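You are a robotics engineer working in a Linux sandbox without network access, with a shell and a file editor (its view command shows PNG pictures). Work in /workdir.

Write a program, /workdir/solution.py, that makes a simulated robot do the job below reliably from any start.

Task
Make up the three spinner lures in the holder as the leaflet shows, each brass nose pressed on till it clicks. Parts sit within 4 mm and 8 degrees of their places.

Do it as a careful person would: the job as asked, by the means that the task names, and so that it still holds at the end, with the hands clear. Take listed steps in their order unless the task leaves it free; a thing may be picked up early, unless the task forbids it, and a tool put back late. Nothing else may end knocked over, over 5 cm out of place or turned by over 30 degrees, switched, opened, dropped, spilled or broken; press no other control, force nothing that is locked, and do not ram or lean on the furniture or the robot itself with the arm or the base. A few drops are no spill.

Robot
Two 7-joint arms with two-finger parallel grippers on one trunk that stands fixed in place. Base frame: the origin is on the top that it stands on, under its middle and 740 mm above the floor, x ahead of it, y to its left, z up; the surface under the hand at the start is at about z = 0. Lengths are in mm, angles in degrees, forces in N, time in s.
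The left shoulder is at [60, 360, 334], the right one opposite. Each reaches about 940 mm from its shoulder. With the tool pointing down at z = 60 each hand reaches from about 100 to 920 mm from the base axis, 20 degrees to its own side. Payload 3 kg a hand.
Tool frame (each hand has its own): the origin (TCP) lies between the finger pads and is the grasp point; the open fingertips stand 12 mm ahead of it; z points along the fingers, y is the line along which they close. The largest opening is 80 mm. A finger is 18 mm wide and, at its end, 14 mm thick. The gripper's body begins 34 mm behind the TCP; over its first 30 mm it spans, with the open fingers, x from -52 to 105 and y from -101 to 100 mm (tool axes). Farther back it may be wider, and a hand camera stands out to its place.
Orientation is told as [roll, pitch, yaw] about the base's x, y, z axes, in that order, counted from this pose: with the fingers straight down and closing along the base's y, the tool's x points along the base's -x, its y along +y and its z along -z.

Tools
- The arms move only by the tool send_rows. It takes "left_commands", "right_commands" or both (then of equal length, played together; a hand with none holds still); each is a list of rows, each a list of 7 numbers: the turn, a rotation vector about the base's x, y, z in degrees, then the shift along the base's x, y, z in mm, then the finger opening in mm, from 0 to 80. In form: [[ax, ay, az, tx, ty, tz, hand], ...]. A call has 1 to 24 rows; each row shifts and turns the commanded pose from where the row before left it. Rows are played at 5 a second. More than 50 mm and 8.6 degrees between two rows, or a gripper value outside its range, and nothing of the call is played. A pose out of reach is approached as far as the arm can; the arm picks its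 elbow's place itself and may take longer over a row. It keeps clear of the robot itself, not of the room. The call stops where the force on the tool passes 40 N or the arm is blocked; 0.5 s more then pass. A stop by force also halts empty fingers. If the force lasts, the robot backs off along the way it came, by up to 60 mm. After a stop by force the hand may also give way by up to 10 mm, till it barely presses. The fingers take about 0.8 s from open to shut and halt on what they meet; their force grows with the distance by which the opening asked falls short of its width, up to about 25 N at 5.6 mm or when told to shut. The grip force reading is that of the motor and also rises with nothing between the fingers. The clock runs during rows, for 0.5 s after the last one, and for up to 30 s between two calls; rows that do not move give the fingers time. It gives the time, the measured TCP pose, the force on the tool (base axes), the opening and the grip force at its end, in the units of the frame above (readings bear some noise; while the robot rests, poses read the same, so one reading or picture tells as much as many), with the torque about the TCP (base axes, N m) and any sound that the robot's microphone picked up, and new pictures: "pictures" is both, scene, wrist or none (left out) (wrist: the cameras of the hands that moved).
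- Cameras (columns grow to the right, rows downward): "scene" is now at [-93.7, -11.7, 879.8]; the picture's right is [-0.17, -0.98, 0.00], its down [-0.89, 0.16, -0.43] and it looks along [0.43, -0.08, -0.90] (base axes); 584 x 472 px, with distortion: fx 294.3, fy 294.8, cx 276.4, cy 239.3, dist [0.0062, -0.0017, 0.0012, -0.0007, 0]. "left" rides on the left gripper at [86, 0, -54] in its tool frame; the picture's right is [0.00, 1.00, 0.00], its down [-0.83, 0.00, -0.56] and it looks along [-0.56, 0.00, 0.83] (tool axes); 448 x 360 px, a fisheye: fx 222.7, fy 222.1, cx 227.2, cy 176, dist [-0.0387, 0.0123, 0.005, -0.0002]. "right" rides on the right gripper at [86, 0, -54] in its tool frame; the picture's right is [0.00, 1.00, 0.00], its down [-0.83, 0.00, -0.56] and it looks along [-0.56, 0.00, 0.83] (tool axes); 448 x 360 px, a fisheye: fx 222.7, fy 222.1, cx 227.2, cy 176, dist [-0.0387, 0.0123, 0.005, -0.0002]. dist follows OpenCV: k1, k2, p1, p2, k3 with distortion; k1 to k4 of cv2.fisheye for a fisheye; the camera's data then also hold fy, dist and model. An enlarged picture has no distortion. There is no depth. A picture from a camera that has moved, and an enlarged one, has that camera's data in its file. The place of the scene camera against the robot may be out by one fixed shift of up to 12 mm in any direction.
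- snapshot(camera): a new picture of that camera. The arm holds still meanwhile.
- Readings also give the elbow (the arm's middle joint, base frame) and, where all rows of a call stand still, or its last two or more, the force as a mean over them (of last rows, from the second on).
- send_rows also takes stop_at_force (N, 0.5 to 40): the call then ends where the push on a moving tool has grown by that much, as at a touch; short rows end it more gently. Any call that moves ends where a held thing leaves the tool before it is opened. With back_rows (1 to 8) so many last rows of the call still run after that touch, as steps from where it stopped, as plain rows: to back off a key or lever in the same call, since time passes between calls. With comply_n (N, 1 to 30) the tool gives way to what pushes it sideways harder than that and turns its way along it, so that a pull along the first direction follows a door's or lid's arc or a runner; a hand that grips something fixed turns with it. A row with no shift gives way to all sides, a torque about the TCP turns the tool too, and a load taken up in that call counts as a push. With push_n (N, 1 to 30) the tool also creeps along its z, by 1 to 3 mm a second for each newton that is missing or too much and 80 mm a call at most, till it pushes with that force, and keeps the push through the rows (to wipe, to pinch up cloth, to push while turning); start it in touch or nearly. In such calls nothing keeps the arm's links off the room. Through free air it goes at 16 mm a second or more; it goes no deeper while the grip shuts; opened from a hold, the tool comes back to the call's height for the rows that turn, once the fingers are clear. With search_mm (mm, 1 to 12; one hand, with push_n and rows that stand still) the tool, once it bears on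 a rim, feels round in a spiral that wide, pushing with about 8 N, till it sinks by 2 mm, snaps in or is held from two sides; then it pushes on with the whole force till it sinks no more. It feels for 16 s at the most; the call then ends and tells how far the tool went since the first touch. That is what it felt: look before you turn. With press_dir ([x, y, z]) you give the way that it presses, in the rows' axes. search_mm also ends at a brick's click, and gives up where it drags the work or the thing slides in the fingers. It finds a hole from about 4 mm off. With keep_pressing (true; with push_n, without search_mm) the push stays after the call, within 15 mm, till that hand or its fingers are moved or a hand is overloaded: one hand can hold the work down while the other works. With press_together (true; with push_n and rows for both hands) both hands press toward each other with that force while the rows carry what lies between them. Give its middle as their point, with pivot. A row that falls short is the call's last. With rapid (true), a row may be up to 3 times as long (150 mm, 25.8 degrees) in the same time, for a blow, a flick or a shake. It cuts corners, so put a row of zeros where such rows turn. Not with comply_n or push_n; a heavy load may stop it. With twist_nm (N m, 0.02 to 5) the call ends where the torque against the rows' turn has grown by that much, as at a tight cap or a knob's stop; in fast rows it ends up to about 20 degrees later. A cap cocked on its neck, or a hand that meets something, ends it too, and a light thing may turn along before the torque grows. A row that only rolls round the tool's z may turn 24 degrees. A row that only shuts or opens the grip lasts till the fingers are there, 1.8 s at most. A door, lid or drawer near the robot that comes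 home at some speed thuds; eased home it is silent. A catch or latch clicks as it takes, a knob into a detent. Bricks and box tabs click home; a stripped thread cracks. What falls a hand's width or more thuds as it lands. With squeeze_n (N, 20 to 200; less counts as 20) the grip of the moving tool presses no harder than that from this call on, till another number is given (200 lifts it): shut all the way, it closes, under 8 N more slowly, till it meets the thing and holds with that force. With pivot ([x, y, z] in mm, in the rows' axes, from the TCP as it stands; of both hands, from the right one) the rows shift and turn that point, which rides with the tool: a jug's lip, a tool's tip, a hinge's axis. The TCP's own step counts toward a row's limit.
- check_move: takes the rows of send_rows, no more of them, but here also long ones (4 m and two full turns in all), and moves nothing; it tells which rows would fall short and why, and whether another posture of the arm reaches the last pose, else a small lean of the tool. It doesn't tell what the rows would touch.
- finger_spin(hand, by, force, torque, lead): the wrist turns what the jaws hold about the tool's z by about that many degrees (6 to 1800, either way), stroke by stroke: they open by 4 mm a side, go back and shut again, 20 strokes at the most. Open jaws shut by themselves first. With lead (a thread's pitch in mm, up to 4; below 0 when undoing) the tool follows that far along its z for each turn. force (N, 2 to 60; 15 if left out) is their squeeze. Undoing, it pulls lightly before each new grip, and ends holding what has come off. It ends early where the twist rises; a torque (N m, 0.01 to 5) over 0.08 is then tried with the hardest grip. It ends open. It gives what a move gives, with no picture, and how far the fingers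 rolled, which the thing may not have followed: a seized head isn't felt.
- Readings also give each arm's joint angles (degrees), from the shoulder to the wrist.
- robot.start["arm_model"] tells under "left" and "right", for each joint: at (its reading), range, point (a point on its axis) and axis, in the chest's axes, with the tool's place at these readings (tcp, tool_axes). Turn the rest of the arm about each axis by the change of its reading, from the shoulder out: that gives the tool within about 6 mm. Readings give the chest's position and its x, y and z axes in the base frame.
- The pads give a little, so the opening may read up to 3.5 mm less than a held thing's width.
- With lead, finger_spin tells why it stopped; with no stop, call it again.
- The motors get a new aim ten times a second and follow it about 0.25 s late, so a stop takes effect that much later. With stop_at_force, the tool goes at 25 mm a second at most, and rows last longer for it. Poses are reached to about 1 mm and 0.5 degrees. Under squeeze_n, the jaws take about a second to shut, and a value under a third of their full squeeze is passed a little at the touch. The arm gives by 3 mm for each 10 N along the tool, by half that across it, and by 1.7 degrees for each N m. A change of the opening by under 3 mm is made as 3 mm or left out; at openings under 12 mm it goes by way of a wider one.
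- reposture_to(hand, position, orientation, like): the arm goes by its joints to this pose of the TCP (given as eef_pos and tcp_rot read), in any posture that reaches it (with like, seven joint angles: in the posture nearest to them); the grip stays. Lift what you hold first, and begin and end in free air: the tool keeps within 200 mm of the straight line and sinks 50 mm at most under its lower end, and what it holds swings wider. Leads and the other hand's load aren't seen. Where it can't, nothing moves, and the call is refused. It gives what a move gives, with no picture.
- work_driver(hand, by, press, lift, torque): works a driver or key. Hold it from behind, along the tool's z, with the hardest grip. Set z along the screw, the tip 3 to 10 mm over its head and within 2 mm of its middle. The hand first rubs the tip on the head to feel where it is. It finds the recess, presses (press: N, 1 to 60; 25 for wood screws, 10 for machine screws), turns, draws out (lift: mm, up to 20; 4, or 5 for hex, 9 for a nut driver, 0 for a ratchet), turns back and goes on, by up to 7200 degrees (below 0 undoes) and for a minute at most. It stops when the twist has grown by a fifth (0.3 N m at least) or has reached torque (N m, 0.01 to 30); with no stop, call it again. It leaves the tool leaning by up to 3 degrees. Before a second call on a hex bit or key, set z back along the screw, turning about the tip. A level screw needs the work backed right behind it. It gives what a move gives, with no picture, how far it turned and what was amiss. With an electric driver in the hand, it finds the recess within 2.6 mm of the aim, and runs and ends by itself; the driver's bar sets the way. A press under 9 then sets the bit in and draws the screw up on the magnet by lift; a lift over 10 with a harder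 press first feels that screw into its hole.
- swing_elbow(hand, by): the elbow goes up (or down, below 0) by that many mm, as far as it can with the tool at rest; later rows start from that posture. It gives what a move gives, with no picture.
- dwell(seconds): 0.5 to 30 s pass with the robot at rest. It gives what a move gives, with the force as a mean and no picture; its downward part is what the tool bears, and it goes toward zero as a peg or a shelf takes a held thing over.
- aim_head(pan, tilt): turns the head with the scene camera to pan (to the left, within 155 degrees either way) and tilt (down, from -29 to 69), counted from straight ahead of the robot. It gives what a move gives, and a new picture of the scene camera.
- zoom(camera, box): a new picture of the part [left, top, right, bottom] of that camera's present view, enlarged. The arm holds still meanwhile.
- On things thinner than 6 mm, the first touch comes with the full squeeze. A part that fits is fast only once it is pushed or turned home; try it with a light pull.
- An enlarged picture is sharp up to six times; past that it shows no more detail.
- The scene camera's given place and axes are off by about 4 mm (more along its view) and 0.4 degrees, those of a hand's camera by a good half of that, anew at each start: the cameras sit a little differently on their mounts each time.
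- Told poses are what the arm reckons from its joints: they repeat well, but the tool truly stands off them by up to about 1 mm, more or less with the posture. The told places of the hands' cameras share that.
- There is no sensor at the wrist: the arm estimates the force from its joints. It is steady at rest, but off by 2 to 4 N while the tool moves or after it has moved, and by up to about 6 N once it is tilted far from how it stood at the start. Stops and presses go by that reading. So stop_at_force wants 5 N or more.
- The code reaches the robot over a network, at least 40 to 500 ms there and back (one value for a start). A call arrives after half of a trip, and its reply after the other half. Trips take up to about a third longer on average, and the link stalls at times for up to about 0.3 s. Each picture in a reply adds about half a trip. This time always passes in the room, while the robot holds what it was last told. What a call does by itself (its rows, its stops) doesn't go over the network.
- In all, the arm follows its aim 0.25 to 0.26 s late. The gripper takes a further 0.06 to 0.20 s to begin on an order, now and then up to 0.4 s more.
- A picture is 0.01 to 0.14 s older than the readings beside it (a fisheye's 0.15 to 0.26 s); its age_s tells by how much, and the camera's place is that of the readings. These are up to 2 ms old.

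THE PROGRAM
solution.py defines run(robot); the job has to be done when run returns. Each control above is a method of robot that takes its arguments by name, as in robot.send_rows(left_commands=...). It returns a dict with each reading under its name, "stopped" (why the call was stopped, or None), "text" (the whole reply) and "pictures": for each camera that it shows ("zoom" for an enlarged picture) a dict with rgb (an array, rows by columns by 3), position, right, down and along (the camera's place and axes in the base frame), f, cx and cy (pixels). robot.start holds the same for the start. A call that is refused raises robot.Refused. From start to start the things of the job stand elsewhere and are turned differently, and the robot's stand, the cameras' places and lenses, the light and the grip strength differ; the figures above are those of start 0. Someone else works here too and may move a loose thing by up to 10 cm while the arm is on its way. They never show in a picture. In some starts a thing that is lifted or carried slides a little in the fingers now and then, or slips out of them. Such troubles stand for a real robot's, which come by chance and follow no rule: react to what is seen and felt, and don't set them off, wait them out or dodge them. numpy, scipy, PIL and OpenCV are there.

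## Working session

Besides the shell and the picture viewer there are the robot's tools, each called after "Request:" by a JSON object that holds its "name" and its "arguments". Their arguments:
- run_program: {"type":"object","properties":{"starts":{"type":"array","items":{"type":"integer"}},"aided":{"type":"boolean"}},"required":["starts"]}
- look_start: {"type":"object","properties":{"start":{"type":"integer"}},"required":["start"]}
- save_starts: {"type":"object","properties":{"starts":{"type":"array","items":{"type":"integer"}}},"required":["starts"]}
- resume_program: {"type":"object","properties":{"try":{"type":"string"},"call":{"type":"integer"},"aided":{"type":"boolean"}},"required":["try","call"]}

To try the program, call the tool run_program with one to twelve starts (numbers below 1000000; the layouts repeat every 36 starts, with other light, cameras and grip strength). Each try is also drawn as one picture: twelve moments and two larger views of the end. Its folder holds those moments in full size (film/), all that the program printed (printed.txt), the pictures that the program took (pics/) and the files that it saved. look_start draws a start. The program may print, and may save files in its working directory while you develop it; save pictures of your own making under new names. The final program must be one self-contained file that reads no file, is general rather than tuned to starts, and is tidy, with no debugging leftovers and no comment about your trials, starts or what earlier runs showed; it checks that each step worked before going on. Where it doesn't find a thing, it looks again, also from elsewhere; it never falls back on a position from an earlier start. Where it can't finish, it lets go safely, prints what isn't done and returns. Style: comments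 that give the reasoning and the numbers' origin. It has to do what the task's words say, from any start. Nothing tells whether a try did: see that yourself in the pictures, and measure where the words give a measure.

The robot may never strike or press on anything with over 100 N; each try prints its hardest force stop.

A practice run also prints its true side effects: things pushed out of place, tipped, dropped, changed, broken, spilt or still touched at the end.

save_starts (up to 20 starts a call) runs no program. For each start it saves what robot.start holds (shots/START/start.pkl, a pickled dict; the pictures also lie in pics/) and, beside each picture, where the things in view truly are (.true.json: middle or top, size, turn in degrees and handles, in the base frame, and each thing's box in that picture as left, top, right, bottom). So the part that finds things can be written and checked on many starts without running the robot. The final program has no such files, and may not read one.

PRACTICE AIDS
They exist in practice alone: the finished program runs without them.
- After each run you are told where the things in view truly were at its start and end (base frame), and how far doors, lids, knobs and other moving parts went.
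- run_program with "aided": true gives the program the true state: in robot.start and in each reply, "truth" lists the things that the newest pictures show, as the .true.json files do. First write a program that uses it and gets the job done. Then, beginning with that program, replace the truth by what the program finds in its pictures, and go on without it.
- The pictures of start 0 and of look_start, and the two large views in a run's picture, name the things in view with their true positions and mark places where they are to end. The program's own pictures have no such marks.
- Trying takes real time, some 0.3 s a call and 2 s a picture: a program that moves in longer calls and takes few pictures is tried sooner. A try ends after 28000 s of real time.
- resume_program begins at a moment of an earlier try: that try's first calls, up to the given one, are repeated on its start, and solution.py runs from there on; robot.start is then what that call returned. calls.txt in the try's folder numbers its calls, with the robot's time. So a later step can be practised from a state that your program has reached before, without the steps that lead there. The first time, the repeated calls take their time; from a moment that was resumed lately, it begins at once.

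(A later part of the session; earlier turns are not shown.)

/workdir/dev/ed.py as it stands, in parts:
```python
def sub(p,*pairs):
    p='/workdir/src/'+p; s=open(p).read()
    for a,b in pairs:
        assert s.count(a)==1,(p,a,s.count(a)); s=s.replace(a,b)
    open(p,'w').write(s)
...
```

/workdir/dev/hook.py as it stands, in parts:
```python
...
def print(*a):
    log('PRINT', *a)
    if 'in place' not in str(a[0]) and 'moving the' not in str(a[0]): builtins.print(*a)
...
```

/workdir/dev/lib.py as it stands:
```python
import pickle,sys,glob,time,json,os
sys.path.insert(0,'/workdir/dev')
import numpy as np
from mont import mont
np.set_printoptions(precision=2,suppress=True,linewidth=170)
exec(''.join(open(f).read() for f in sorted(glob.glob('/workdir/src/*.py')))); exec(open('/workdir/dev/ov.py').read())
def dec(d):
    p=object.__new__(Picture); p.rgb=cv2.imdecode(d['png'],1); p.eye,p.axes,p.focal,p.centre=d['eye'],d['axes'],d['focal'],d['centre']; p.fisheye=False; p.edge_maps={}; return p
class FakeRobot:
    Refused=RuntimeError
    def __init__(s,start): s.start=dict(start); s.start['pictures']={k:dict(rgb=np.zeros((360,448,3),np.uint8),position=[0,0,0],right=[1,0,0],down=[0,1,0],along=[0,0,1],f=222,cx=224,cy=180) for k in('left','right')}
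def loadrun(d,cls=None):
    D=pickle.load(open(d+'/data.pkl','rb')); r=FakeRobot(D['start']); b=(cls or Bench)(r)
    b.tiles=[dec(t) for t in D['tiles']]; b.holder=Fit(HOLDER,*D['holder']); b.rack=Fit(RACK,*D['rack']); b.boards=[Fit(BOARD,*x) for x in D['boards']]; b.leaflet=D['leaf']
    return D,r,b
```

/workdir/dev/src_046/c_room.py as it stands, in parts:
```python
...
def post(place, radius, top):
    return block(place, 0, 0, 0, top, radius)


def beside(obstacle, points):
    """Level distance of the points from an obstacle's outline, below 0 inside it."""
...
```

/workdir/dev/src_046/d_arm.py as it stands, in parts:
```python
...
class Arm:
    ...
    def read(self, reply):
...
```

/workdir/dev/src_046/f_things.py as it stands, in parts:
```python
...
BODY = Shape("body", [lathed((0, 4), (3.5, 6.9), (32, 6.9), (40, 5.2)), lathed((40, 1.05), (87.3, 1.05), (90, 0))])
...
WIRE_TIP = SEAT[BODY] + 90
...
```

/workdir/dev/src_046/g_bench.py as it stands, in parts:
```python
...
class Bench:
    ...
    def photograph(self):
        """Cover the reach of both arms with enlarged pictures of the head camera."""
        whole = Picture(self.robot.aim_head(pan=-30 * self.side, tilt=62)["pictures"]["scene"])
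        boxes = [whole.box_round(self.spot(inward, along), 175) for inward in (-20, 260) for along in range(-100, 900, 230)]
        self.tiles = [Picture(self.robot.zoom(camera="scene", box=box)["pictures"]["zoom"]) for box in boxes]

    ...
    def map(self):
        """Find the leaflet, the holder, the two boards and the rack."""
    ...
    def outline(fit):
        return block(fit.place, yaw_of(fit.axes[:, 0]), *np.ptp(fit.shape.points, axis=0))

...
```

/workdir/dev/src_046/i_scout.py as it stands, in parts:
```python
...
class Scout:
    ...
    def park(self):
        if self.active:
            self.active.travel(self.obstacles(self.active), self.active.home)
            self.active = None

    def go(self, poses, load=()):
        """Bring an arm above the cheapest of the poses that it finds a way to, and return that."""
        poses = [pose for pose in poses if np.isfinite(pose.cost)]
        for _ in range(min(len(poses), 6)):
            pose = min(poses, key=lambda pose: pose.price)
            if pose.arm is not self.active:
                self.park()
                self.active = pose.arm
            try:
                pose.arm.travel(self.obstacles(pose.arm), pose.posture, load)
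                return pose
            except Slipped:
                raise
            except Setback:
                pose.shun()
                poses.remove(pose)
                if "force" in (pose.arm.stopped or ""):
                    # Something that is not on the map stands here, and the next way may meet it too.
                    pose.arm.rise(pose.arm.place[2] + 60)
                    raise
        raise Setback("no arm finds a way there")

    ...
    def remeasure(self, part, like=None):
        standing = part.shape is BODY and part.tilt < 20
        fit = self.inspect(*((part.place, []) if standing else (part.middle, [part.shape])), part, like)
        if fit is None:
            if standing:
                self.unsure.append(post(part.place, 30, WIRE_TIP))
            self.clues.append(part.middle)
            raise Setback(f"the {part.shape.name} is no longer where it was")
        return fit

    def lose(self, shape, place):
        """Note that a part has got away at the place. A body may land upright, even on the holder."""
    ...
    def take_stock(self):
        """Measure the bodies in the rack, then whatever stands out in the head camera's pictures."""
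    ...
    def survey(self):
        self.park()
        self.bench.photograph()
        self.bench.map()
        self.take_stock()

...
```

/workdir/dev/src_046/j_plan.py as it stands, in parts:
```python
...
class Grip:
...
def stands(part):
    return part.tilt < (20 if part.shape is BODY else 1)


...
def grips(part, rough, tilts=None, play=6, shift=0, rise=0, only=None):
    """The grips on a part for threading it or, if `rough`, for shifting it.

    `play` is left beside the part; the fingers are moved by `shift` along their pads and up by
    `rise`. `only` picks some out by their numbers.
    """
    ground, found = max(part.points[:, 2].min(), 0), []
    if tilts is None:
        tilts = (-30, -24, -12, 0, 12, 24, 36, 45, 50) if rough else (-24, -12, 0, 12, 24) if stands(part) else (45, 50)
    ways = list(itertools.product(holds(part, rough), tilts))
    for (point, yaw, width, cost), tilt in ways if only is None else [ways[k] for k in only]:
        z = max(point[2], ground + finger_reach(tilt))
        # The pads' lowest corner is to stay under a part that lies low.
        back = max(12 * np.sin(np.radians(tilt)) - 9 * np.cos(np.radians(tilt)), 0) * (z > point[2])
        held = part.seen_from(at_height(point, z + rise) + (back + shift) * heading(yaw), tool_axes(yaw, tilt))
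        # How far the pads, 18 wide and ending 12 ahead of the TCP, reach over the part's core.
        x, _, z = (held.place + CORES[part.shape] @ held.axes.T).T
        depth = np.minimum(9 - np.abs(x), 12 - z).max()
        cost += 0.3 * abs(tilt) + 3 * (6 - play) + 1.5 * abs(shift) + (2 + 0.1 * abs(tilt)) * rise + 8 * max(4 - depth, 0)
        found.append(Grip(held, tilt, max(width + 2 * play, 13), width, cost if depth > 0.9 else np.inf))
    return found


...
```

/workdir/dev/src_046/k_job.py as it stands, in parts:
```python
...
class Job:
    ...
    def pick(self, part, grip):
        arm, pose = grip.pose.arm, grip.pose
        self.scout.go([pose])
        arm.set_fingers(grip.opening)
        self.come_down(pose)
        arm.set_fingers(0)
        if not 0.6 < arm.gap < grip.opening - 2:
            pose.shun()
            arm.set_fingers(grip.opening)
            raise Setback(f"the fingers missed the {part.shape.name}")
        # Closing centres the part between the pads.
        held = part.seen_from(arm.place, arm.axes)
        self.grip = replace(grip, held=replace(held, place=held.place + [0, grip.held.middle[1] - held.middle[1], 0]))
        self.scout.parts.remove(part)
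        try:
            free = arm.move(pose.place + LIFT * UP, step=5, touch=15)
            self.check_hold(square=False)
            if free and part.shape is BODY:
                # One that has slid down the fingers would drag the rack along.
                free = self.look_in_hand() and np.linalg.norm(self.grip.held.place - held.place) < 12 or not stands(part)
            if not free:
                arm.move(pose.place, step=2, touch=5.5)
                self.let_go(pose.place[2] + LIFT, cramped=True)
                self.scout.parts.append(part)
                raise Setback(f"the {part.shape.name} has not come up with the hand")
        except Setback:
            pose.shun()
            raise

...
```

```bash
cd /workdir; grep -n -B3 -A6 "NOFIT" runs/046_start365/log.txt | cut -c1-260 | head -80; cat dev/sv.py
```

```text
54-[213 384s]   in hand green body share 0.59 at [463.8  173.59  35.12] tilt 0.2 yaw -0 | ('green lure body', array([ 0.89, -1.58, 20.12]), 0) moved [ 0.   -0.13  9.28] gap 0.9 fitted
55-[213 384s]   gap 0.9 held [-0.93 -0.22 76.98]
56-[218 389s]   entry [-0.1  -0.16  0.  ] right [  60.   32.    2.  107.   -2.   41. -162.] tilt 0
57:[220 391s]   in hand green body share 0.59 at [346.97 218.4   35.72] tilt 0.1 yaw 15 | ('green lure body', array([-14.13, -15.63,  15.71]), 29) moved [0. 0. 0.] gap 0.9 NOFIT
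58-[220 391s] PRINT the body has turned in the fingers
59-[226 409s]   let go at [359.9  21.5  77.5] F [0.1 0.8 1.1] gap 0.9 tilt 0 part [360.58  20.95   0.52] tilt 0
60-[228 413s]  choose True (14.1, 'right cost 7 room 15.0 yaw -15 tilt 0 at [360.61  21.07  68.  ] q [ 52.  13.   0. 140.  -0.  26.  67.]') 1s
61-[233 418s]    up share None
62-[233 418s]  inspect right nw [240. 270.] None 1s
63-[233 418s] PRINT the body is no longer where it was
--
78-[266 486s]  shift? body [212.25 148.73   6.89]  122 Grip 0s
79-[266 486s]  choose False (14.1, 'right cost 18 room 15.0 yaw -240 tilt -12 at [187.89 190.08  15.11] q [ 80.  29.  -2. 127.  31.  17. -71.]') 0s
80-[266 486s]  pick body 14.1 right cost 18 room 15.0 yaw -240 tilt -12 at [187.89 190.08  15.11] q [ 80.  29.  -2. 127.  31.  17. -71.]
81:[273 505s]   in hand green body share 0.83 at [222.68 131.06  45.79] tilt 90.0 yaw -150 | ('green lure body', array([ 0.84, -0.17, -0.21]), 90) moved [0. 0. 0.] gap 0.9 NOFIT
82-[273 505s]   gap 0.9 held [68.28  0.08 -6.16]
83-[276 514s]   let go at [165.6 160.9  15.9] F [-0.8  0.1  1.5] gap 0.9 tilt -12 part [231.32 143.2    7.61] tilt 90
84-[278 518s]  shift? body [212.02 148.46   6.9 ]  114 Grip 1s
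85-[278 518s]  choose False (14.1, 'right cost 8 room 15.0 yaw -15 tilt -0 at [165.71 161.08  13.5 ] q [ 79.  27.  -0. 130.   0.  23.  93.]') 1s
86-[284 528s]  inspect right nw [ 45. 255.] green body share 0.80 at [232.61 143.86   6.9 ] tilt 90.0 yaw 74 | ('green lure body', array([ 1.26,  0.94, -0.1 ]), 90) 4s
87-[284 528s]  shift? body [213.34 149.23   6.9 ]  114 Grip 0s
88-[284 528s]  choose False (14.1, 'right cost 8 room 15.0 yaw -16 tilt 0 at [167.1  162.11  13.5 ] q [ 79.  27.  -0. 130.   0.  24.  94.]') 0s
89-[284 528s]  pick body 14.1 right cost 8 room 15.0 yaw -16 tilt 0 at [167.1  162.11  13.5 ] q [ 79.  27.  -0. 130.   0.  24.  94.]
90:[291 546s]   in hand green body share 0.80 at [232.75 143.78  46.18] tilt 89.9 yaw 78 | ('green lure body', array([ 1.4 , -0.14,  0.26]), 90) moved [0. 0. 0.] gap 0.9 NOFIT
91-[291 546s]   gap 0.9 held [-68.16   0.01   6.82]
92-[292 549s]    stopped: stopped (right hand): the held thing left the tool; the commanded pose is now the measured [('right', [159.5, 154.8, 53.5], [0.6, -0.9, 0.4])]
93-[292 549s]    travel: the part has slipped from the fingers [ 78.  26.   0. 132.   0.  23.  50.] [ 81.  23.   0. 136.  -0.  21. -54.]
94-[292 549s] PRINT the part has slipped from the fingers
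95-[294 554s] SWEEP 1
96-[301 563s]  inspect right nw [ 26. 292.] green body share 0.86 at [248.75 202.61   6.9 ] tilt 90.0 yaw 112 | ('green lure body', array([ 1.04, -0.28, -0.1 ]), 90) 6s
--
126-[379 720s]  inspect right nw [186. 365.] blue body share 0.86 at [390.03 125.67   5.15] tilt 16.8 yaw 92 | ('blue lure body', array([ 1.54, -0.83,  0.24]), 16) 1s
127-[379 720s]  choose True (14.1, 'right cost 17 room 15.0 yaw -74 tilt 24 at [384.76 144.55  70.26] q [ 58.  25.  -1. 123.  51.  23.  86.]') 0s
128-[379 720s]  pick body 14.1 right cost 17 room 15.0 yaw -74 tilt 24 at [384.76 144.55  70.26] q [ 58.  25.  -1. 123.  51.  23.  86.]
129:[388 736s]   in hand blue body share 0.86 at [389.65 125.34  44.65] tilt 16.8 yaw 92 | ('blue lure body', array([ 1.24, -2.14, -0.26]), 17) moved [0. 0. 0.] gap 1.2 NOFIT
130-[389 742s]   let go at [384.8 144.3  70.7] F [ 1.5 -1.4  2.5] gap 1.2 tilt 24 part [389.94 125.36   5.15] tilt 17
131-[391 746s] PRINT the body has not come up with the hand
132-[392 749s]  choose True (14.1, 'left cost 15 room 15.0 yaw -74 tilt 24 at [384.76 144.55  70.26] q [ 38.   8.   0. 144. -19.  49. -21.]') 0s
133-[402 767s]    up share 0.74
134-[402 767s]  inspect left nw [187. 365.] blue body share 0.74 at [387.48 128.24   5.12] tilt 16.4 yaw 92 | ('blue lure body', array([-0.22,  0.37,  0.3 ]), 17) 1s
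135-[402 767s]  choose True (14.1, 'left cost 15 room 15.0 yaw -73 tilt 24 at [381.89 146.57  70.37] q [ 38.   8.   0. 145. -18.  49. -20.]') 0s
136-[402 767s]  pick body 14.1 left cost 15 room 15.0 yaw -73 tilt 24 at [381.89 146.57  70.37] q [ 38.   8.   0. 145. -18.  49. -20.]
137:[411 783s]   in hand blue body share 0.74 at [387.82 127.55  45.32] tilt 16.4 yaw 92 | ('blue lure body', array([-0.89,  0.68,  0.5 ]), 17) moved [0. 0. 0.] gap 1.2 NOFIT
138-[412 789s]   let go at [382.4 146.6  70.8] F [0.3 0.5 0.4] gap 1.2 tilt 24 part [388.22 127.65   5.82] tilt 16
139-[414 793s] PRINT the body has not come up with the hand
140-[415 795s]  choose True (14.1, 'right cost 11 room 15.0 yaw -253 tilt 12 at [381.89 146.57  70.37] q [ 59.  30.  -0. 109. -12.  49. -39.]') 0s
141-[425 811s]    up share 0.84
142-[425 811s]  inspect right nw [183. 365.] blue body share 0.84 at [389.   126.14   5.16] tilt 16.9 yaw 92 | ('blue lure body', array([ 0.83, -0.43,  0.21]), 17) 1s
143-[425 811s]  choose True (14.1, 'right cost 11 room 15.0 yaw -251 tilt 12 at [382.7  144.92  70.21] q [ 59.  30.  -0. 110. -12.  49. -41.]') 0s
exec(open('/workdir/dev/lib.py').read())
SH={s.name:s for s in (BODY,BIG_BEAD,SMALL_BEAD,PROPELLER,NOSE)}
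def load(d): return pickle.load(open(d+'/save.pkl','rb'))
def fit_of(e): return e['fit'] and Fit(SH[e['fit'][0]],e['fit'][1],e['fit'][2],e['fit'][3])
if __name__=='__main__':
    S=load(sys.argv[1]); lo,hi=int(sys.argv[2]),int(sys.argv[3]); kinds=sys.argv[4].split(',') if len(sys.argv)>4 else None
    ims=[]
    for e in S:
        if lo<=e['n']<=hi and (not kinds or e['kind'] in kinds):
            for p in e['pics']:
                p=dec(p); f=fit_of(e); im=overlay(p,[f] if f else []); cv2.putText(im,'%d %s'%(e['n'],e['kind']),(4,18),0,.6,(0,255,255),2); ims.append(im)
    mont(ims[:20],'/workdir/v/m.png',5 if len(ims)>8 else 4,.7 if len(ims)>8 else .85)
```

```bash
cd /workdir; rm -f v/m.png; python dev/sv.py runs/046_start365 380 440 hand; python - <<'E'
import cv2
a=cv2.imread('/workdir/v/m.png'); print(a.shape)
E
```

```text
(381, 1523, 3)
```

View /workdir/v/m.png

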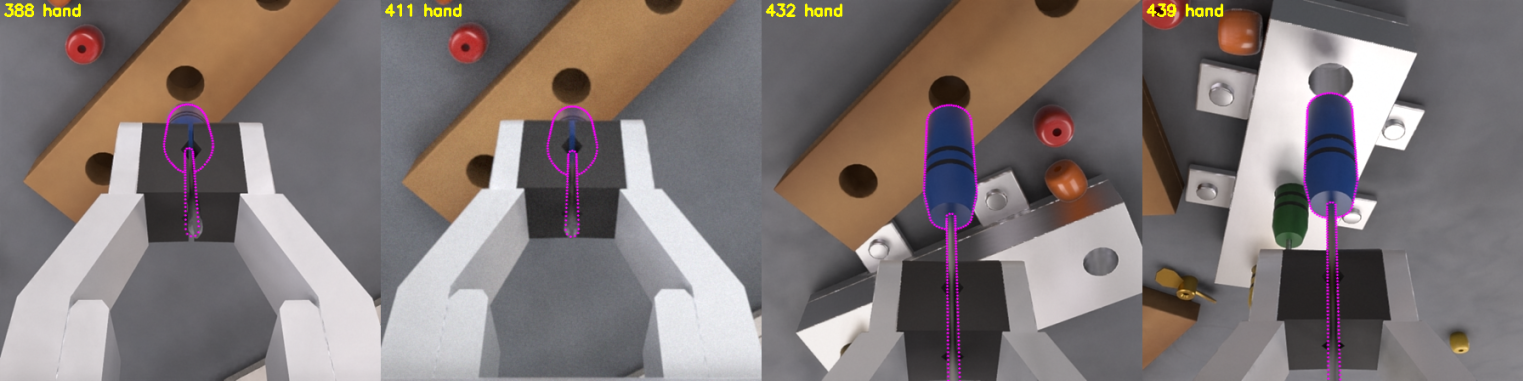

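```bash
cd /workdir; python - <<'E'
exec(open('/workdir/dev/ed.py').read())
sub('j_plan.py',("""        found.append(Grip(held, tilt, max(width + 2 * play, 13), width, cost if depth > 0.9 else np.inf))
""","""        # The fingers hide a body that points away from the camera by more than 27 degrees.
        unseen = part.shape is BODY and stands(part) and held.axes[0, 2] > 0.45
        found.append(Grip(held, tilt, max(width + 2 * play, 13), width, np.inf if depth < 0.9 or unseen else cost))
"""))
sub('k_job.py',("np.linalg.norm(self.grip.held.place - held.place) < 12 or","np.linalg.norm(self.grip.held.place - held.place) < 4 or"))
E
sed -n 60,125p runs/046_start365/log.txt | cut -c1-220
```

```text
[228 413s]  choose True (14.1, 'right cost 7 room 15.0 yaw -15 tilt 0 at [360.61  21.07  68.  ] q [ 52.  13.   0. 140.  -0.  26.  67.]') 1s
[233 418s]    up share None
[233 418s]  inspect right nw [240. 270.] None 1s
[233 418s] PRINT the body is no longer where it was
[234 421s] SWEEP 1
[241 430s]  inspect right nw [202. 244.] green body share 0.83 at [297.09  40.04   6.9 ] tilt 90.0 yaw 76 | ('green lure body', array([ 0.72,  0.01, -0.1 ]), 90) 5s
[241 430s]  shift? body [316.48  35.13   6.9 ]  113 Grip 1s
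[241 430s]  choose False (14.1, 'right cost 13 room 13.5 yaw -14 tilt -0 at [363.02  23.37  13.5 ] q [ 52.  22.   0. 139.  -0.  19.  66.]') 1s
[246 441s]  inspect right nw [199. 249.] green body share 0.84 at [297.15  39.91   6.9 ] tilt 90.0 yaw 76 | ('green lure body', array([ 0.81, -0.01, -0.1 ]), 90) 5s
[246 441s]  shift? body [316.56  35.06   6.9 ]  113 Grip 0s
[246 441s]  choose False (14.1, 'right cost 13 room 13.4 yaw -14 tilt 0 at [363.12  23.41  13.5 ] q [ 52.  22.   0. 139.  -0.  19.  66.]') 1s
[246 441s]  pick body 14.1 right cost 13 room 13.4 yaw -14 tilt 0 at [363.12  23.41  13.5 ] q [ 52.  22.   0. 139.  -0.  19.  66.]
[255 463s]   in hand green body share 1.00 at [297.71  39.09  43.53] tilt 86.5 yaw -0 | ('green lure body', array([ 1.29, -0.8 , -1.72]), 90) moved [-0.46  0.    2.95] gap 1.2 fitted
[255 463s]   gap 1.2 held [67.25  0.05 10.38]
[259 475s]   let go at [188.7 189.7  17.6] F [-0.5  0.2  0.6] gap 1.2 tilt -0 part [221.92 131.29   6.86] tilt 86
[261 479s]  shift? body [212.08 148.65   6.9 ]  123 Grip 1s
[261 479s]  choose False (14.1, 'right cost 19 room 15.0 yaw -240 tilt -12 at [188.41 190.41  15.11] q [ 80.  29.  -2. 127.  31.  17. -70.]') 1s
[266 486s]  inspect right nw [ 45. 255.] green body share 0.83 at [222.4  131.49   6.89] tilt 90.0 yaw -150 | ('green lure body', array([ 0.57,  0.27, -0.11]), 90) 6s
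[266 486s]  shift? body [212.25 148.73   6.89]  122 Grip 0s
[266 486s]  choose False (14.1, 'right cost 18 room 15.0 yaw -240 tilt -12 at [187.89 190.08  15.11] q [ 80.  29.  -2. 127.  31.  17. -71.]') 0s
[266 486s]  pick body 14.1 right cost 18 room 15.0 yaw -240 tilt -12 at [187.89 190.08  15.11] q [ 80.  29.  -2. 127.  31.  17. -71.]
[273 505s]   in hand green body share 0.83 at [222.68 131.06  45.79] tilt 90.0 yaw -150 | ('green lure body', array([ 0.84, -0.17, -0.21]), 90) moved [0. 0. 0.] gap 0.9 NOFIT
[273 505s]   gap 0.9 held [68.28  0.08 -6.16]
[276 514s]   let go at [165.6 160.9  15.9] F [-0.8  0.1  1.5] gap 0.9 tilt -12 part [231.32 143.2    7.61] tilt 90
[278 518s]  shift? body [212.02 148.46   6.9 ]  114 Grip 1s
[278 518s]  choose False (14.1, 'right cost 8 room 15.0 yaw -15 tilt -0 at [165.71 161.08  13.5 ] q [ 79.  27.  -0. 130.   0.  23.  93.]') 1s
[284 528s]  inspect right nw [ 45. 255.] green body share 0.80 at [232.61 143.86   6.9 ] tilt 90.0 yaw 74 | ('green lure body', array([ 1.26,  0.94, -0.1 ]), 90) 4s
[284 528s]  shift? body [213.34 149.23   6.9 ]  114 Grip 0s
[284 528s]  choose False (14.1, 'right cost 8 room 15.0 yaw -16 tilt 0 at [167.1  162.11  13.5 ] q [ 79.  27.  -0. 130.   0.  24.  94.]') 0s
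[284 528s]  pick body 14.1 right cost 8 room 15.0 yaw -16 tilt 0 at [167.1  162.11  13.5 ] q [ 79.  27.  -0. 130.   0.  24.  94.]
[291 546s]   in hand green body share 0.80 at [232.75 143.78  46.18] tilt 89.9 yaw 78 | ('green lure body', array([ 1.4 , -0.14,  0.26]), 90) moved [0. 0. 0.] gap 0.9 NOFIT
[291 546s]   gap 0.9 held [-68.16   0.01   6.82]
[292 549s]    stopped: stopped (right hand): the held thing left the tool; the commanded pose is now the measured [('right', [159.5, 154.8, 53.5], [0.6, -0.9, 0.4])]
[292 549s]    travel: the part has slipped from the fingers [ 78.  26.   0. 132.   0.  23.  50.] [ 81.  23.   0. 136.  -0.  21. -54.]
[292 549s] PRINT the part has slipped from the fingers
[294 554s] SWEEP 1
[301 563s]  inspect right nw [ 26. 292.] green body share 0.86 at [248.75 202.61   6.9 ] tilt 90.0 yaw 112 | ('green lure body', array([ 1.04, -0.28, -0.1 ]), 90) 6s
[301 563s]  shift? body [230.21 195.11   6.9 ]  78 Grip 1s
[301 563s]  choose False (14.1, 'right cost 78 room 4.5 yaw -158 tilt 45 at [196.73 181.55  16.35] q [ 82.  30.  -0. 126. -93.  38. -36.]') 1s
[306 577s]  inspect right nw [ 25. 301.] green body share 0.83 at [248.71 202.67   6.9 ] tilt 90.0 yaw -68 | ('green lure body', array([ 1.01, -0.26, -0.1 ]), 90) 6s
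[306 577s]  shift? body [230.18 195.14   6.9 ]  78 Grip 0s
[306 577s]  choose False (14.1, 'right cost 78 room 4.6 yaw -158 tilt 45 at [196.71 181.56  16.35] q [ 82.  30.  -0. 126. -93.  37. -36.]') 0s
[306 577s]  pick body 14.1 right cost 78 room 4.6 yaw -158 tilt 45 at [196.71 181.56  16.35] q [ 82.  30.  -0. 126. -93.  37. -36.]
[318 609s]   in hand green body share 0.91 at [247.53 202.54  45.9 ] tilt 84.7 yaw -155 | ('green lure body', array([ 0.98, -0.23,  3.05]), 90) moved [-0.44 -0.07 -1.21] gap 1.2 fitted
[318 609s]   gap 1.2 held [31.29 -0.07 46.43]
[323 622s]   let go at [196.3 191.2  56.1] F [-1.5 -0.7  2. ] gap 1.2 tilt -40 part [190.53 191.28   0.41] tilt 0
[325 626s]  choose True (14.1, 'right cost 14 room 11.6 yaw -45 tilt 12 at [190.59 191.28  68.  ] q [ 77.  22.  -1. 127.  24.  26. 100.]') 1s
[333 641s]    up share 0.85
[333 641s]  inspect right nw [ -0. 270.] green body share 0.85 at [192.07 190.95   0.  ] tilt 0.0 yaw -180 | ('green lure body', array([ 1.07, -0.05,  0.  ]), 0) 1s
[333 641s]  choose True (14.1, 'right cost 13 room 8.2 yaw 45 tilt -0 at [192.07 190.95  68.  ] q [ 76.  23.   0. 124.  -0.  33.  32.]') 0s
[333 641s]  pick body 14.1 right cost 13 room 8.2 yaw 45 tilt -0 at [192.07 190.95  68.  ] q [ 76.  23.   0. 124.  -0.  33.  32.]
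[342 658s]   in hand green body share 0.83 at [192.28 190.46  39.77] tilt 0.1 yaw -180 | ('green lure body', array([ 1.25, -0.58, -0.23]), 0) moved [-0.08 -0.02 -0.77] gap 1.4 fitted
[342 658s]   gap 1.4 held [ 0.06 -0.01 67.53]
[347 664s]   entry [0.14 0.16 0.  ] right [ 64.  35.   1. 103.  -1.  41.  21.] tilt 0
[349 666s]   in hand green body share 0.81 at [346.86 218.99  36.61] tilt 0.3 yaw -180 | ('green lure body', array([ 0.75, -0.18,  0.61]), 0) moved [ 0.    0.02 -0.04] gap 1.4 fitted
[354 677s]   let go at [347.6 219.   73.8] F [0.  0.2 1.4] gap 1.4 tilt 0 part [347.56 218.99   6.31] tilt 0
[360 685s]    upright green body share 0.84 at [347.24 218.61   6.5 ] tilt 0.1 yaw -179 | ('green lure body', array([ 1.28, -0.34,  0.5 ]), 0)
[360 685s] PRINT green lure: green body in place
[360 685s]  choose True (14.1, 'right cost 7 room 15.0 yaw 45 tilt -0 at [428.49 136.79  72.  ] q [ 54.  29.  -0. 112.   0.  38.   8.]') 1s
[365 692s]    up share None
[365 692s]  inspect right nw [206. 400.] None 1s
[365 692s] PRINT the body is no longer where it was
[366 695s] SWEEP 1
[373 704s]  inspect right nw [174. 366.] blue body share 0.78 at [389.73 126.26   5.15] tilt 16.7 yaw 92 | ('blue lure body', array([ 1.19, -0.31,  0.25]), 16) 5s
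[373 704s]  choose True (14.1, 'right cost 17 room 15.0 yaw -74 tilt 24 at [384.39 145.05  70.28] q [ 58.  25.  -1. 123.  51.  24.  86.]') 0s
[379 720s]    up share 0.86
```

```bash
cd /workdir; python - <<'E'
exec(open('/workdir/dev/ed.py').read())
sub('i_scout.py',("""            if standing:
                self.unsure.append(post(part.place, 30, WIRE_TIP))
            self.clues.append(part.middle)
""","""            self.clues.append(part.middle)
            if standing:
                self.unsure.append(post(part.place, 30, WIRE_TIP))
                self.survey()  # it may have gone with the rack
"""),("""        self.park()
        self.bench.photograph()
        self.bench.map()
        self.take_stock()
""","""        bench, rack = self.bench, self.bench.rack
        self.park()
        bench.photograph()
        bench.map()
        if np.abs(bench.rack.points - rack.points).max() > 6:
            # The rack has been moved, and with it all that stood in it.
            self.parts = [part for part in self.parts if beside(bench.outline(rack), part.place) > 0]
        self.take_stock()
"""))
E
./mk.sh dev/hook.py; cp -r src dev/src_047
```

```text
(no output)
```

Request:
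{"name": "run_program", "arguments": {"starts": [365,367,368,370,371], "aided": true}}

```text
start 365: the program ran to its end; ended at 1574 s after 864 calls; force stops 0; side effects: none; picture: runs/047_start365/film.png
truly, at the start (base frame, mm): yellow lure body middle [391.0, 101.0, 49.0], turned -135.0 degrees; big red bead middle [351.0, 146.0, 7.0], turned -94.0 degrees; gold propeller middle [565.0, 514.0, 5.0], turned 88.0 degrees; small black bead middle [479.0, 387.0, 6.0], turned -44.0 degrees; green lure body middle [464.0, 175.0, 49.0], turned -135.0 degrees; big orange bead middle [408.0, 190.0, 7.0], turned 172.0 degrees; silver propeller middle [233.0, 146.0, 5.0], turned -56.0 degrees; small white bead middle [255.0, 15.0, 18.0], turned 147.0 degrees; blue lure body middle [428.0, 138.0, 49.0], turned -135.0 degrees; big pink bead middle [501.0, 125.0, 7.0], turned 104.0 degrees; gold propeller middle [460.0, 278.0, 5.0], turned -79.0 degrees; small yellow bead middle [343.0, 429.0, 6.0], turned 5.0 degrees; brass nose middle [294.0, -66.0, 7.0], turned 153.0 degrees; brass nose middle [575.0, 225.0, 19.0], turned 33.0 degrees; brass nose middle [135.0, 92.0, 7.0], turned -168.0 degrees; leaflet middle [618.0, 18.0, 133.0], turned -132.0 degrees
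truly, at the end (base frame, mm): yellow lure body middle [389.0, 261.0, 51.0], turned 120.0 degrees; big red bead middle [390.0, 261.0, 53.0], turned -47.0 degrees; gold propeller middle [389.0, 261.0, 65.0], turned 45.0 degrees; small black bead middle [388.0, 261.0, 76.0], turned -60.0 degrees; green lure body middle [346.0, 220.0, 51.0], turned -119.0 degrees; big orange bead middle [345.0, 220.0, 53.0], turned -125.0 degrees; silver propeller middle [346.0, 220.0, 65.0], turned -134.0 degrees; small white bead middle [346.0, 220.0, 76.0], turned -151.0 degrees; blue lure body middle [304.0, 177.0, 51.0], turned 105.0 degrees; big pink bead middle [304.0, 176.0, 53.0], turned 150.0 degrees; gold propeller middle [305.0, 177.0, 65.0], turned -135.0 degrees; small yellow bead middle [304.0, 176.0, 76.0], turned -72.0 degrees; brass nose middle [304.0, 177.0, 96.0], turned 53.0 degrees; brass nose middle [389.0, 261.0, 96.0], turned 41.0 degrees; brass nose middle [346.0, 220.0, 96.0], turned -134.0 degrees
the part has slipped from the fingers
The yellow lure is done.
The green lure is done.
The blue lure is done.

start 367: the program ran to its end; ended at 1554 s after 925 calls; force stops 0; side effects: none; picture: runs/047_start367/film.png
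truly, at the start (base frame, mm): yellow lure body middle [512.0, -190.0, 49.0], turned -35.0 degrees; big red bead middle [397.0, -339.0, 7.0], turned -145.0 degrees; gold propeller middle [403.0, 71.0, 5.0], turned 151.0 degrees; green lure body middle [427.0, -130.0, 49.0], turned -35.0 degrees; big orange bead middle [315.0, -238.0, 7.0], turned -150.0 degrees; silver propeller middle [533.0, -448.0, 17.0], turned 79.0 degrees; small white bead middle [490.0, -318.0, 6.0], turned -127.0 degrees; blue lure body middle [470.0, -160.0, 49.0], turned -35.0 degrees; big pink bead middle [607.0, -480.0, 7.0], turned -129.0 degrees; gold propeller middle [204.0, -246.0, 5.0], turned -73.0 degrees; brass nose middle [417.0, -478.0, 18.0], turned 42.0 degrees; brass nose middle [149.0, 119.0, 7.0], turned 57.0 degrees; brass nose middle [441.0, -508.0, 18.0], turned 123.0 degrees; leaflet middle [652.0, -100.0, 133.0], turned -44.0 degrees; bead board middle [488.0, -473.0, 9.0], turned -38.0 degrees; lure body rack middle [470.0, -160.0, 9.0], turned -35.0 degrees
truly, at the end (base frame, mm): yellow lure body middle [304.0, -177.0, 51.0], turned 64.0 degrees; big red bead middle [304.0, -176.0, 53.0], turned -41.0 degrees; gold propeller middle [388.0, -262.0, 65.0], turned -45.0 degrees; green lure body middle [346.0, -220.0, 51.0], turned 86.0 degrees; big orange bead middle [346.0, -220.0, 53.0], turned -159.0 degrees; silver propeller middle [346.0, -219.0, 65.0], turned 136.0 degrees; small white bead middle [346.0, -219.0, 76.0], turned -126.0 degrees; blue lure body middle [388.0, -262.0, 51.0], turned -173.0 degrees; big pink bead middle [388.0, -262.0, 53.0], turned -113.0 degrees; small yellow bead middle [388.0, -262.0, 76.0], turned 129.0 degrees; brass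 nose middle [346.0, -220.0, 96.0], turned -38.0 degrees; brass nose middle [388.0, -262.0, 96.0], turned 141.0 degrees; brass nose middle [304.0, -177.0, 96.0], turned 134.0 degrees
the part has slipped from the fingers
The yellow lure is done.
The green lure is done.
The blue lure is done.

start 368: the program ran to its end; ended at 2662 s after 1319 calls; force stops 0; side effects: none; picture: runs/047_start368/film.png
truly, at the start (base frame, mm): yellow lure body middle [392.0, 93.0, 49.0], turned -137.0 degrees; big red bead middle [431.0, 240.0, 7.0], turned 60.0 degrees; gold propeller middle [638.0, 316.0, 5.0], turned 118.0 degrees; small black bead middle [475.0, 101.0, 6.0], turned -118.0 degrees; green lure body middle [468.0, 165.0, 49.0], turned -137.0 degrees; big orange bead middle [506.0, 80.0, 7.0], turned -17.0 degrees; silver propeller middle [271.0, 274.0, 5.0], turned 15.0 degrees; blue lure body middle [430.0, 129.0, 49.0], turned -137.0 degrees; big pink bead middle [314.0, -48.0, 7.0], turned -63.0 degrees; gold propeller middle [360.0, 368.0, 5.0], turned -3.0 degrees; small yellow bead middle [546.0, 282.0, 18.0], turned -55.0 degrees; brass nose middle [371.0, 188.0, 7.0], turned -169.0 degrees; brass nose middle [503.0, 132.0, 7.0], turned 64.0 degrees; brass nose middle [233.0, 124.0, 7.0], turned -91.0 degrees; leaflet middle [632.0, 0.0, 133.0], turned -139.0 degrees; lure body rack middle [430.0, 129.0, 9.0], turned -137.0 degrees
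truly, at the end (base frame, mm): yellow lure body middle [389.0, 261.0, 51.0], turned 119.0 degrees; big red bead middle [389.0, 261.0, 53.0], turned 75.0 degrees; gold propeller middle [304.0, 177.0, 65.0], turned 45.0 degrees; small black bead middle [389.0, 261.0, 76.0], turned 152.0 degrees; green lure body middle [346.0, 220.0, 51.0], turned -121.0 degrees; big orange bead middle [346.0, 220.0, 53.0], turned -111.0 degrees; silver propeller middle [346.0, 219.0, 65.0], turned 47.0 degrees; blue lure body middle [304.0, 177.0, 51.0], turned 102.0 degrees; big pink bead middle [303.0, 178.0, 53.0], turned 103.0 degrees; gold propeller middle [390.0, 261.0, 65.0], turned 45.0 degrees; brass nose middle [364.0, 185.0, 6.0], turned -113.0 degrees; brass nose middle [346.0, 220.0, 96.0], turned -127.0 degrees; brass nose middle [389.0, 261.0, 96.0], turned 43.0 degrees
the nose is no longer where it was
the nose is no longer where it was
the fingers missed the nose
the fingers missed the nose
the fingers missed the nose
no room to take the brass nose
no room to take the brass nose
no room to take the brass nose
the brass nose is nowhere to be seen
The yellow lure is done.
The green lure is done.
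The blue lure is not done: the brass nose is nowhere to be seen.

start 370: the program ran to its end; ended at 1339 s after 892 calls; force stops 0; side effects: none; picture: runs/047_start370/film.png
truly, at the start (base frame, mm): yellow lure body middle [457.0, -254.0, 49.0], turned -71.0 degrees; big red bead middle [636.0, -218.0, 7.0], turned 112.0 degrees; gold propeller middle [340.0, -46.0, 5.0], turned 56.0 degrees; small black bead middle [503.0, -118.0, 6.0], turned 52.0 degrees; green lure body middle [423.0, -156.0, 49.0], turned -71.0 degrees; big orange bead middle [231.0, -219.0, 7.0], turned -156.0 degrees; silver propeller middle [565.0, -186.0, 5.0], turned 120.0 degrees; small white bead middle [465.0, -470.0, 6.0], turned 81.0 degrees; blue lure body middle [440.0, -205.0, 49.0], turned -71.0 degrees; big pink bead middle [579.0, -265.0, 7.0], turned -88.0 degrees; gold propeller middle [278.0, 90.0, 5.0], turned 29.0 degrees; small yellow bead middle [306.0, 30.0, 6.0], turned -30.0 degrees; brass nose middle [559.0, -403.0, 19.0], turned 120.0 degrees; brass nose middle [280.0, -103.0, 7.0], turned -128.0 degrees; brass nose middle [614.0, -418.0, 19.0], turned 134.0 degrees; leaflet middle [619.0, 19.0, 133.0], turned -43.0 degrees
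truly, at the end (base frame, mm): yellow lure body middle [304.0, -177.0, 51.0], turned 35.0 degrees; big red bead middle [304.0, -177.0, 53.0], turned -90.0 degrees; gold propeller middle [304.0, -176.0, 65.0], turned 135.0 degrees; small black bead middle [304.0, -177.0, 76.0], turned -84.0 degrees; green lure body middle [346.0, -220.0, 51.0], turned -71.0 degrees; big orange bead middle [347.0, -220.0, 53.0], turned -158.0 degrees; silver propeller middle [346.0, -220.0, 65.0], turned 135.0 degrees; small white bead middle [347.0, -219.0, 76.0], turned 140.0 degrees; blue lure body middle [389.0, -261.0, 51.0], turned 170.0 degrees; big pink bead middle [388.0, -261.0, 53.0], turned -117.0 degrees; gold propeller middle [390.0, -262.0, 65.0], turned -45.0 degrees; small yellow bead middle [389.0, -261.0, 76.0], turned -19.0 degrees; brass nose middle [389.0, -261.0, 96.0], turned -52.0 degrees; brass nose middle [304.0, -177.0, 96.0], turned 140.0 degrees; brass nose middle [346.0, -220.0, 96.0], turned -45.0 degrees
the part has slipped from the fingers
The yellow lure is done.
The green lure is done.
The blue lure is done.

start 371: the program ran to its end; ended at 1362 s after 846 calls; force stops 0; side effects: none; picture: runs/047_start371/film.png
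truly, at the start (base frame, mm): yellow lure body middle [490.0, -213.0, 49.0], turned -38.0 degrees; big red bead middle [642.0, -235.0, 7.0], turned -120.0 degrees; gold propeller middle [563.0, -141.0, 5.0], turned -116.0 degrees; green lure body middle [408.0, -149.0, 49.0], turned -38.0 degrees; silver propeller middle [417.0, -314.0, 5.0], turned 52.0 degrees; small white bead middle [479.0, -342.0, 18.0], turned 114.0 degrees; blue lure body middle [449.0, -181.0, 49.0], turned -38.0 degrees; big pink bead middle [221.0, -187.0, 7.0], turned 137.0 degrees; gold propeller middle [332.0, -110.0, 5.0], turned -89.0 degrees; small yellow bead middle [284.0, -259.0, 6.0], turned -139.0 degrees; brass nose middle [714.0, -379.0, 7.0], turned 84.0 degrees; brass nose middle [317.0, 67.0, 11.0], turned 83.0 degrees; brass nose middle [469.0, -405.0, 19.0], turned -114.0 degrees; leaflet middle [578.0, 60.0, 133.0], turned -44.0 degrees; lure body rack middle [449.0, -181.0, 9.0], turned -38.0 degrees; bead board middle [547.0, -382.0, 9.0], turned -30.0 degrees
truly, at the end (base frame, mm): yellow lure body middle [304.0, -177.0, 51.0], turned -56.0 degrees; big red bead middle [303.0, -178.0, 53.0], turned -12.0 degrees; gold propeller middle [303.0, -177.0, 65.0], turned -45.0 degrees; green lure body middle [346.0, -220.0, 51.0], turned -56.0 degrees; big orange bead middle [347.0, -220.0, 53.0], turned -31.0 degrees; silver propeller middle [347.0, -219.0, 65.0], turned 135.0 degrees; small white bead middle [347.0, -220.0, 76.0], turned -177.0 degrees; blue lure body middle [389.0, -261.0, 51.0], turned -154.0 degrees; big pink bead middle [389.0, -261.0, 53.0], turned -88.0 degrees; gold propeller middle [389.0, -260.0, 65.0], turned 135.0 degrees; small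 yellow bead middle [389.0, -261.0, 76.0], turned -169.0 degrees; brass nose middle [304.0, -177.0, 96.0], turned -41.0 degrees; brass nose middle [389.0, -261.0, 96.0], turned 139.0 degrees; brass nose middle [346.0, -220.0, 96.0], turned 129.0 degrees
The yellow lure is done.
The green lure is done.
The blue lure is done.
```

```bash
cd /workdir; grep -n -E "nose|PRINT|shove" runs/047_start368/log.txt | cut -c1-250 | head -150
```

```text
12:[83 143s]  inspect right nw [ 74. 253.] brass nose share 0.80 at [233.11 137.01   6.35] tilt 90.0 yaw -1 | ('brass nose', array([-0.11, -0.41, -0.65]), 90) 3s
14:[95 167s]  inspect right nw [131. 397.] brass nose share 0.83 at [383.59 190.64   6.34] tilt 90.0 yaw -79 | ('brass nose', array([-0.59,  0.07, -0.66]), 90) 3s
16:[111 200s]  inspect left nw [266. 443.] brass nose share 0.88 at [497.74 119.11   6.33] tilt 90.0 yaw -25 | ('brass nose', array([ 0.44, -0.73, -0.67]), 90) 3s
24:[152 284s]  shift? nose [232.94 126.62   6.35] later 92 Grip 2s
25:[152 284s]  shift? nose [232.94 126.62   6.35]  92 Grip 2s
26:[152 284s]  shift? nose [373.38 188.65   6.34] later 260 Grip 2s
27:[152 284s]  shift? nose [373.38 188.65   6.34]  240 Grip 2s
28:[152 284s] PRINT moving the brass nose to where there is more room
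30:[162 316s] PRINT the nose is no longer where it was
32:[170 330s]  inspect right nw [143. 310.] brass nose share 0.82 at [312.07 121.67   6.35] tilt 90.0 yaw 60 | ('brass nose', array([-0.26,  0.04,  0.35]), 89) 4s
36:[170 330s] PRINT moving the gold propeller to where there is more room
45:[200 398s] PRINT moving the silver propeller to where there is more room
52:[232 470s]  shift? nose [321.11 116.53   6.35] later 98 Grip 2s
53:[232 470s]  shift? nose [321.11 116.53   6.35]  112 Grip 2s
65:[266 537s] PRINT yellow lure: yellow body in place
77:[299 596s] PRINT green lure: green body in place
89:[335 664s] PRINT blue lure: blue body in place
100:[372 738s] PRINT yellow lure: red big bead in place
111:[412 818s] PRINT green lure: orange big bead in place
122:[445 885s] PRINT blue lure: pink big bead in place
133:[477 947s] PRINT yellow lure: gold propeller in place
144:[511 1009s] PRINT green lure: silver propeller in place
155:[547 1078s] PRINT blue lure: gold propeller in place
166:[584 1151s] PRINT yellow lure: black small bead in place
179:[620 1227s] PRINT green lure: white small bead in place
190:[656 1295s] PRINT blue lure: yellow small bead in place
191:[656 1295s]  shift? nose [321.11 116.53   6.35]  98 Grip 2s
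193:[663 1311s]  inspect left nw [145. 309.] brass nose share 0.75 at [311.44 122.04   6.35] tilt 90.0 yaw 61 | ('brass nose', array([-0.84,  0.49,  0.35]), 89) 2s
194:[663 1311s]  shift? nose [320.52 116.96   6.35]  98 Grip 1s
196:[663 1311s]  pick nose 29.64584790330957 left cost 76 room 12.6 yaw -224 tilt -24 at [320.52 116.96  16.12] q [  43.   15.    0.  147.   -1.   43. -180.]
200:[687 1369s]  inspect right nw [120. 180.] brass nose share 0.85 at [215.13  41.03  12.  ] tilt 0.0 yaw 161 | ('brass nose', array([ 0.13,  0.03, -0.57]), 0) 2s
202:[687 1369s]  pick nose 24.7 right cost 11 room 15.0 yaw 60 tilt 12 at [215.13  41.03  27.11] q [ 69.  16.  -0. 142.   3.  34.   6.]
206:[702 1396s]   in hand brass nose share 0.69 at [388.54 261.34 107.95] tilt 1.4 yaw -135 | ('brass nose', array([-0.31, -0.94, -0.63]), 0) moved [ 0.04  0.07 -0.04] gap 12.9 fitted
219:[720 1428s]    upright brass nose share 0.75 at [388.34 260.79  81.86] tilt 0.9 yaw -135 | ('brass nose', array([-0.82, -0.08, -0.71]), 0)
220:[720 1428s] PRINT yellow lure: brass nose in place
221:[720 1428s]  shift? nose [502.15 128.53   6.33]  118 Grip 2s
223:[730 1449s]  inspect left nw [264. 446.] brass nose share 0.86 at [497.41 119.2    6.35] tilt 90.0 yaw -27 | ('brass nose', array([ 0.5 , -0.84, -0.65]), 90) 2s
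224:[730 1449s]  shift? nose [502.12 128.47   6.35]  132 Grip 1s
226:[730 1449s]  pick nose 38.849999999999994 left cost 32 room 8.3 yaw -27 tilt -0 at [503.5  131.16  13.5 ] q [ 28.  23.  -1. 136.   1.  20.  -0.]
229:[743 1483s]  shift? nose [573.22 381.62  18.35]  34 Grip 1s
231:[748 1492s]  inspect left nw [135. 675.] brass nose share 0.64 at [563.28 375.77  18.34] tilt 90.0 yaw -44 | ('brass nose', array([-0.46, -0.51,  0.34]), 89) 2s
232:[748 1492s]  shift? nose [570.45 383.3   18.34]  34 Grip 1s
234:[748 1492s]  pick nose 24.7 left cost 17 room 15.0 yaw -134 tilt -30 at [571.21 384.1   28.39] q [  -8.   31.   -0.  115.   21.   60. -157.]
238:[772 1548s]  inspect right nw [120. 179.] brass nose share 0.82 at [213.81  42.32  12.  ] tilt 0.0 yaw 162 | ('brass nose', array([-0.19,  0.32, -0.57]), 0) 2s
240:[772 1548s]  pick nose 24.7 right cost 11 room 13.9 yaw -120 tilt -12 at [213.81  42.32  27.11] q [  69.   16.    0.  142.    3.   34. -174.]
244:[787 1580s]   in hand brass nose share 0.78 at [346.5  219.13 108.18] tilt 0.2 yaw 45 | ('brass nose', array([ 0.51, -0.92,  0.61]), 0) moved [-0.1   0.1  -0.37] gap 12.1 fitted
248:[798 1598s]   in hand brass nose share 0.78 at [346.12 218.01 107.78] tilt 0.7 yaw 45 | ('brass nose', array([ 0.19, -1.14,  0.21]), 0) moved [-0.02  0.03  0.01] gap 12.1 fitted
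260:[817 1631s]    upright brass nose share 0.79 at [345.77 219.39  81.95] tilt 0.3 yaw 45 | ('brass nose', array([-0.2 , -0.67, -0.63]), 0)
261:[817 1631s] PRINT green lure: brass nose in place
262:[817 1631s]  shift? nose [232.94 126.62   6.35]  92 Grip 2s
265:[828 1655s] PRINT the nose is no longer where it was
267:[843 1683s]  inspect right nw [131. 395.] brass nose share 0.85 at [384.09 190.62   6.35] tilt 90.0 yaw 101 | ('brass nose', array([-0.09,  0.03, -0.65]), 90) 4s
268:[843 1683s]  shift? nose [373.88 188.61   6.35]  257 Grip 1s
270:[853 1707s]  inspect left nw [131. 398.] brass nose share 0.83 at [383.97 190.77   6.35] tilt 90.0 yaw -79 | ('brass nose', array([-0.21,  0.22, -0.65]), 90) 2s
271:[853 1707s]  shift? nose [373.76 188.8    6.35]  259 Grip 1s
273:[853 1707s]  pick nose 32.89222524331007 left cost 159 room 4.9 yaw -229 tilt -24 at [378.35 183.51  19.92] q [  31.   15.    0.  146.  -11.   43. -189.]
274:[861 1726s] PRINT the fingers missed the nose
275:[862 1728s]  shift? nose [373.76 188.8    6.35]  260 Grip 2s
277:[872 1750s]  inspect right nw [131. 398.] brass nose share 0.71 at [378.31 188.5    6.35] tilt 90.0 yaw 87 | ('brass nose', array([-0.1 ,  0.17, -0.65]), 89) 2s
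278:[872 1750s]  shift? nose [367.93 189.02   6.35]  290 Grip 1s
280:[872 1750s]  pick nose 27.829492919115797 right cost 190 room 1.7 yaw -228 tilt -24 at [372.62 183.83  19.92] q [  57.   37.   -0.  110.   44.   35. -112.]
281:[878 1764s] PRINT the fingers missed the nose
282:[879 1766s]  shift? nose [367.93 189.02   6.35]  368 Grip 2s
284:[889 1786s]  inspect left nw [127. 394.] brass nose share 0.74 at [375.97 186.15   6.35] tilt 90.0 yaw 88 | ('brass nose', array([-0.45, -0.33, -0.65]), 89) 2s
285:[889 1786s]  shift? nose [365.57 186.55   6.35]  367 Grip 1s
287:[889 1786s]  pick nose 27.829286132925844 left cost 188 room 1.7 yaw -227 tilt -24 at [370.33 181.41  19.92] q [  32.   14.    0.  147.   -9.   43. -187.]
288:[897 1806s] PRINT the fingers missed the nose
289:[898 1808s]  shift? nose [365.57 186.55   6.35]  369 Grip 2s
291:[908 1828s]  inspect right nw [127. 390.] brass nose share 0.79 at [376.24 179.08   6.33] tilt 90.0 yaw 66 | ('brass nose', array([-0.05, -0.52,  0.33]), 90) 2s
292:[908 1828s]  shift? nose [366.72 183.26   6.33]  inf NoneType 1s
294:[908 1828s]  shift? nose [366.72 183.26   6.33]  inf NoneType 1s
296:[908 1828s] PRINT no room to take the brass nose
299:[930 1863s]  inspect right nw [132. 390.] brass nose share 0.84 at [376.56 179.21   6.33] tilt 90.0 yaw -113 | ('brass nose', array([ 0.21, -0.53,  0.33]), 90) 4s
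300:[930 1863s]  shift? nose [367.   183.28   6.33]  inf NoneType 1s
302:[930 1863s] PRINT no room to take the brass nose
307:[967 1931s]  inspect right nw [132. 390.] brass nose share 0.84 at [376.67 179.35   6.33] tilt 90.0 yaw -113 | ('brass nose', array([ 0.32, -0.37,  0.33]), 90) 3s
308:[967 1931s]  shift? nose [367.1  183.44   6.33]  inf NoneType 1s
310:[967 1931s] PRINT no room to take the brass nose
313:[982 1945s] HIDING ['nose']
352:[1315 2656s] PRINT the brass nose is nowhere to be seen
353:[1317 2662s] PRINT The yellow lure is done.
354:[1317 2662s] PRINT The green lure is done.
355:[1317 2662s] PRINT The blue lure is not done: the brass nose is nowhere to be seen.
```

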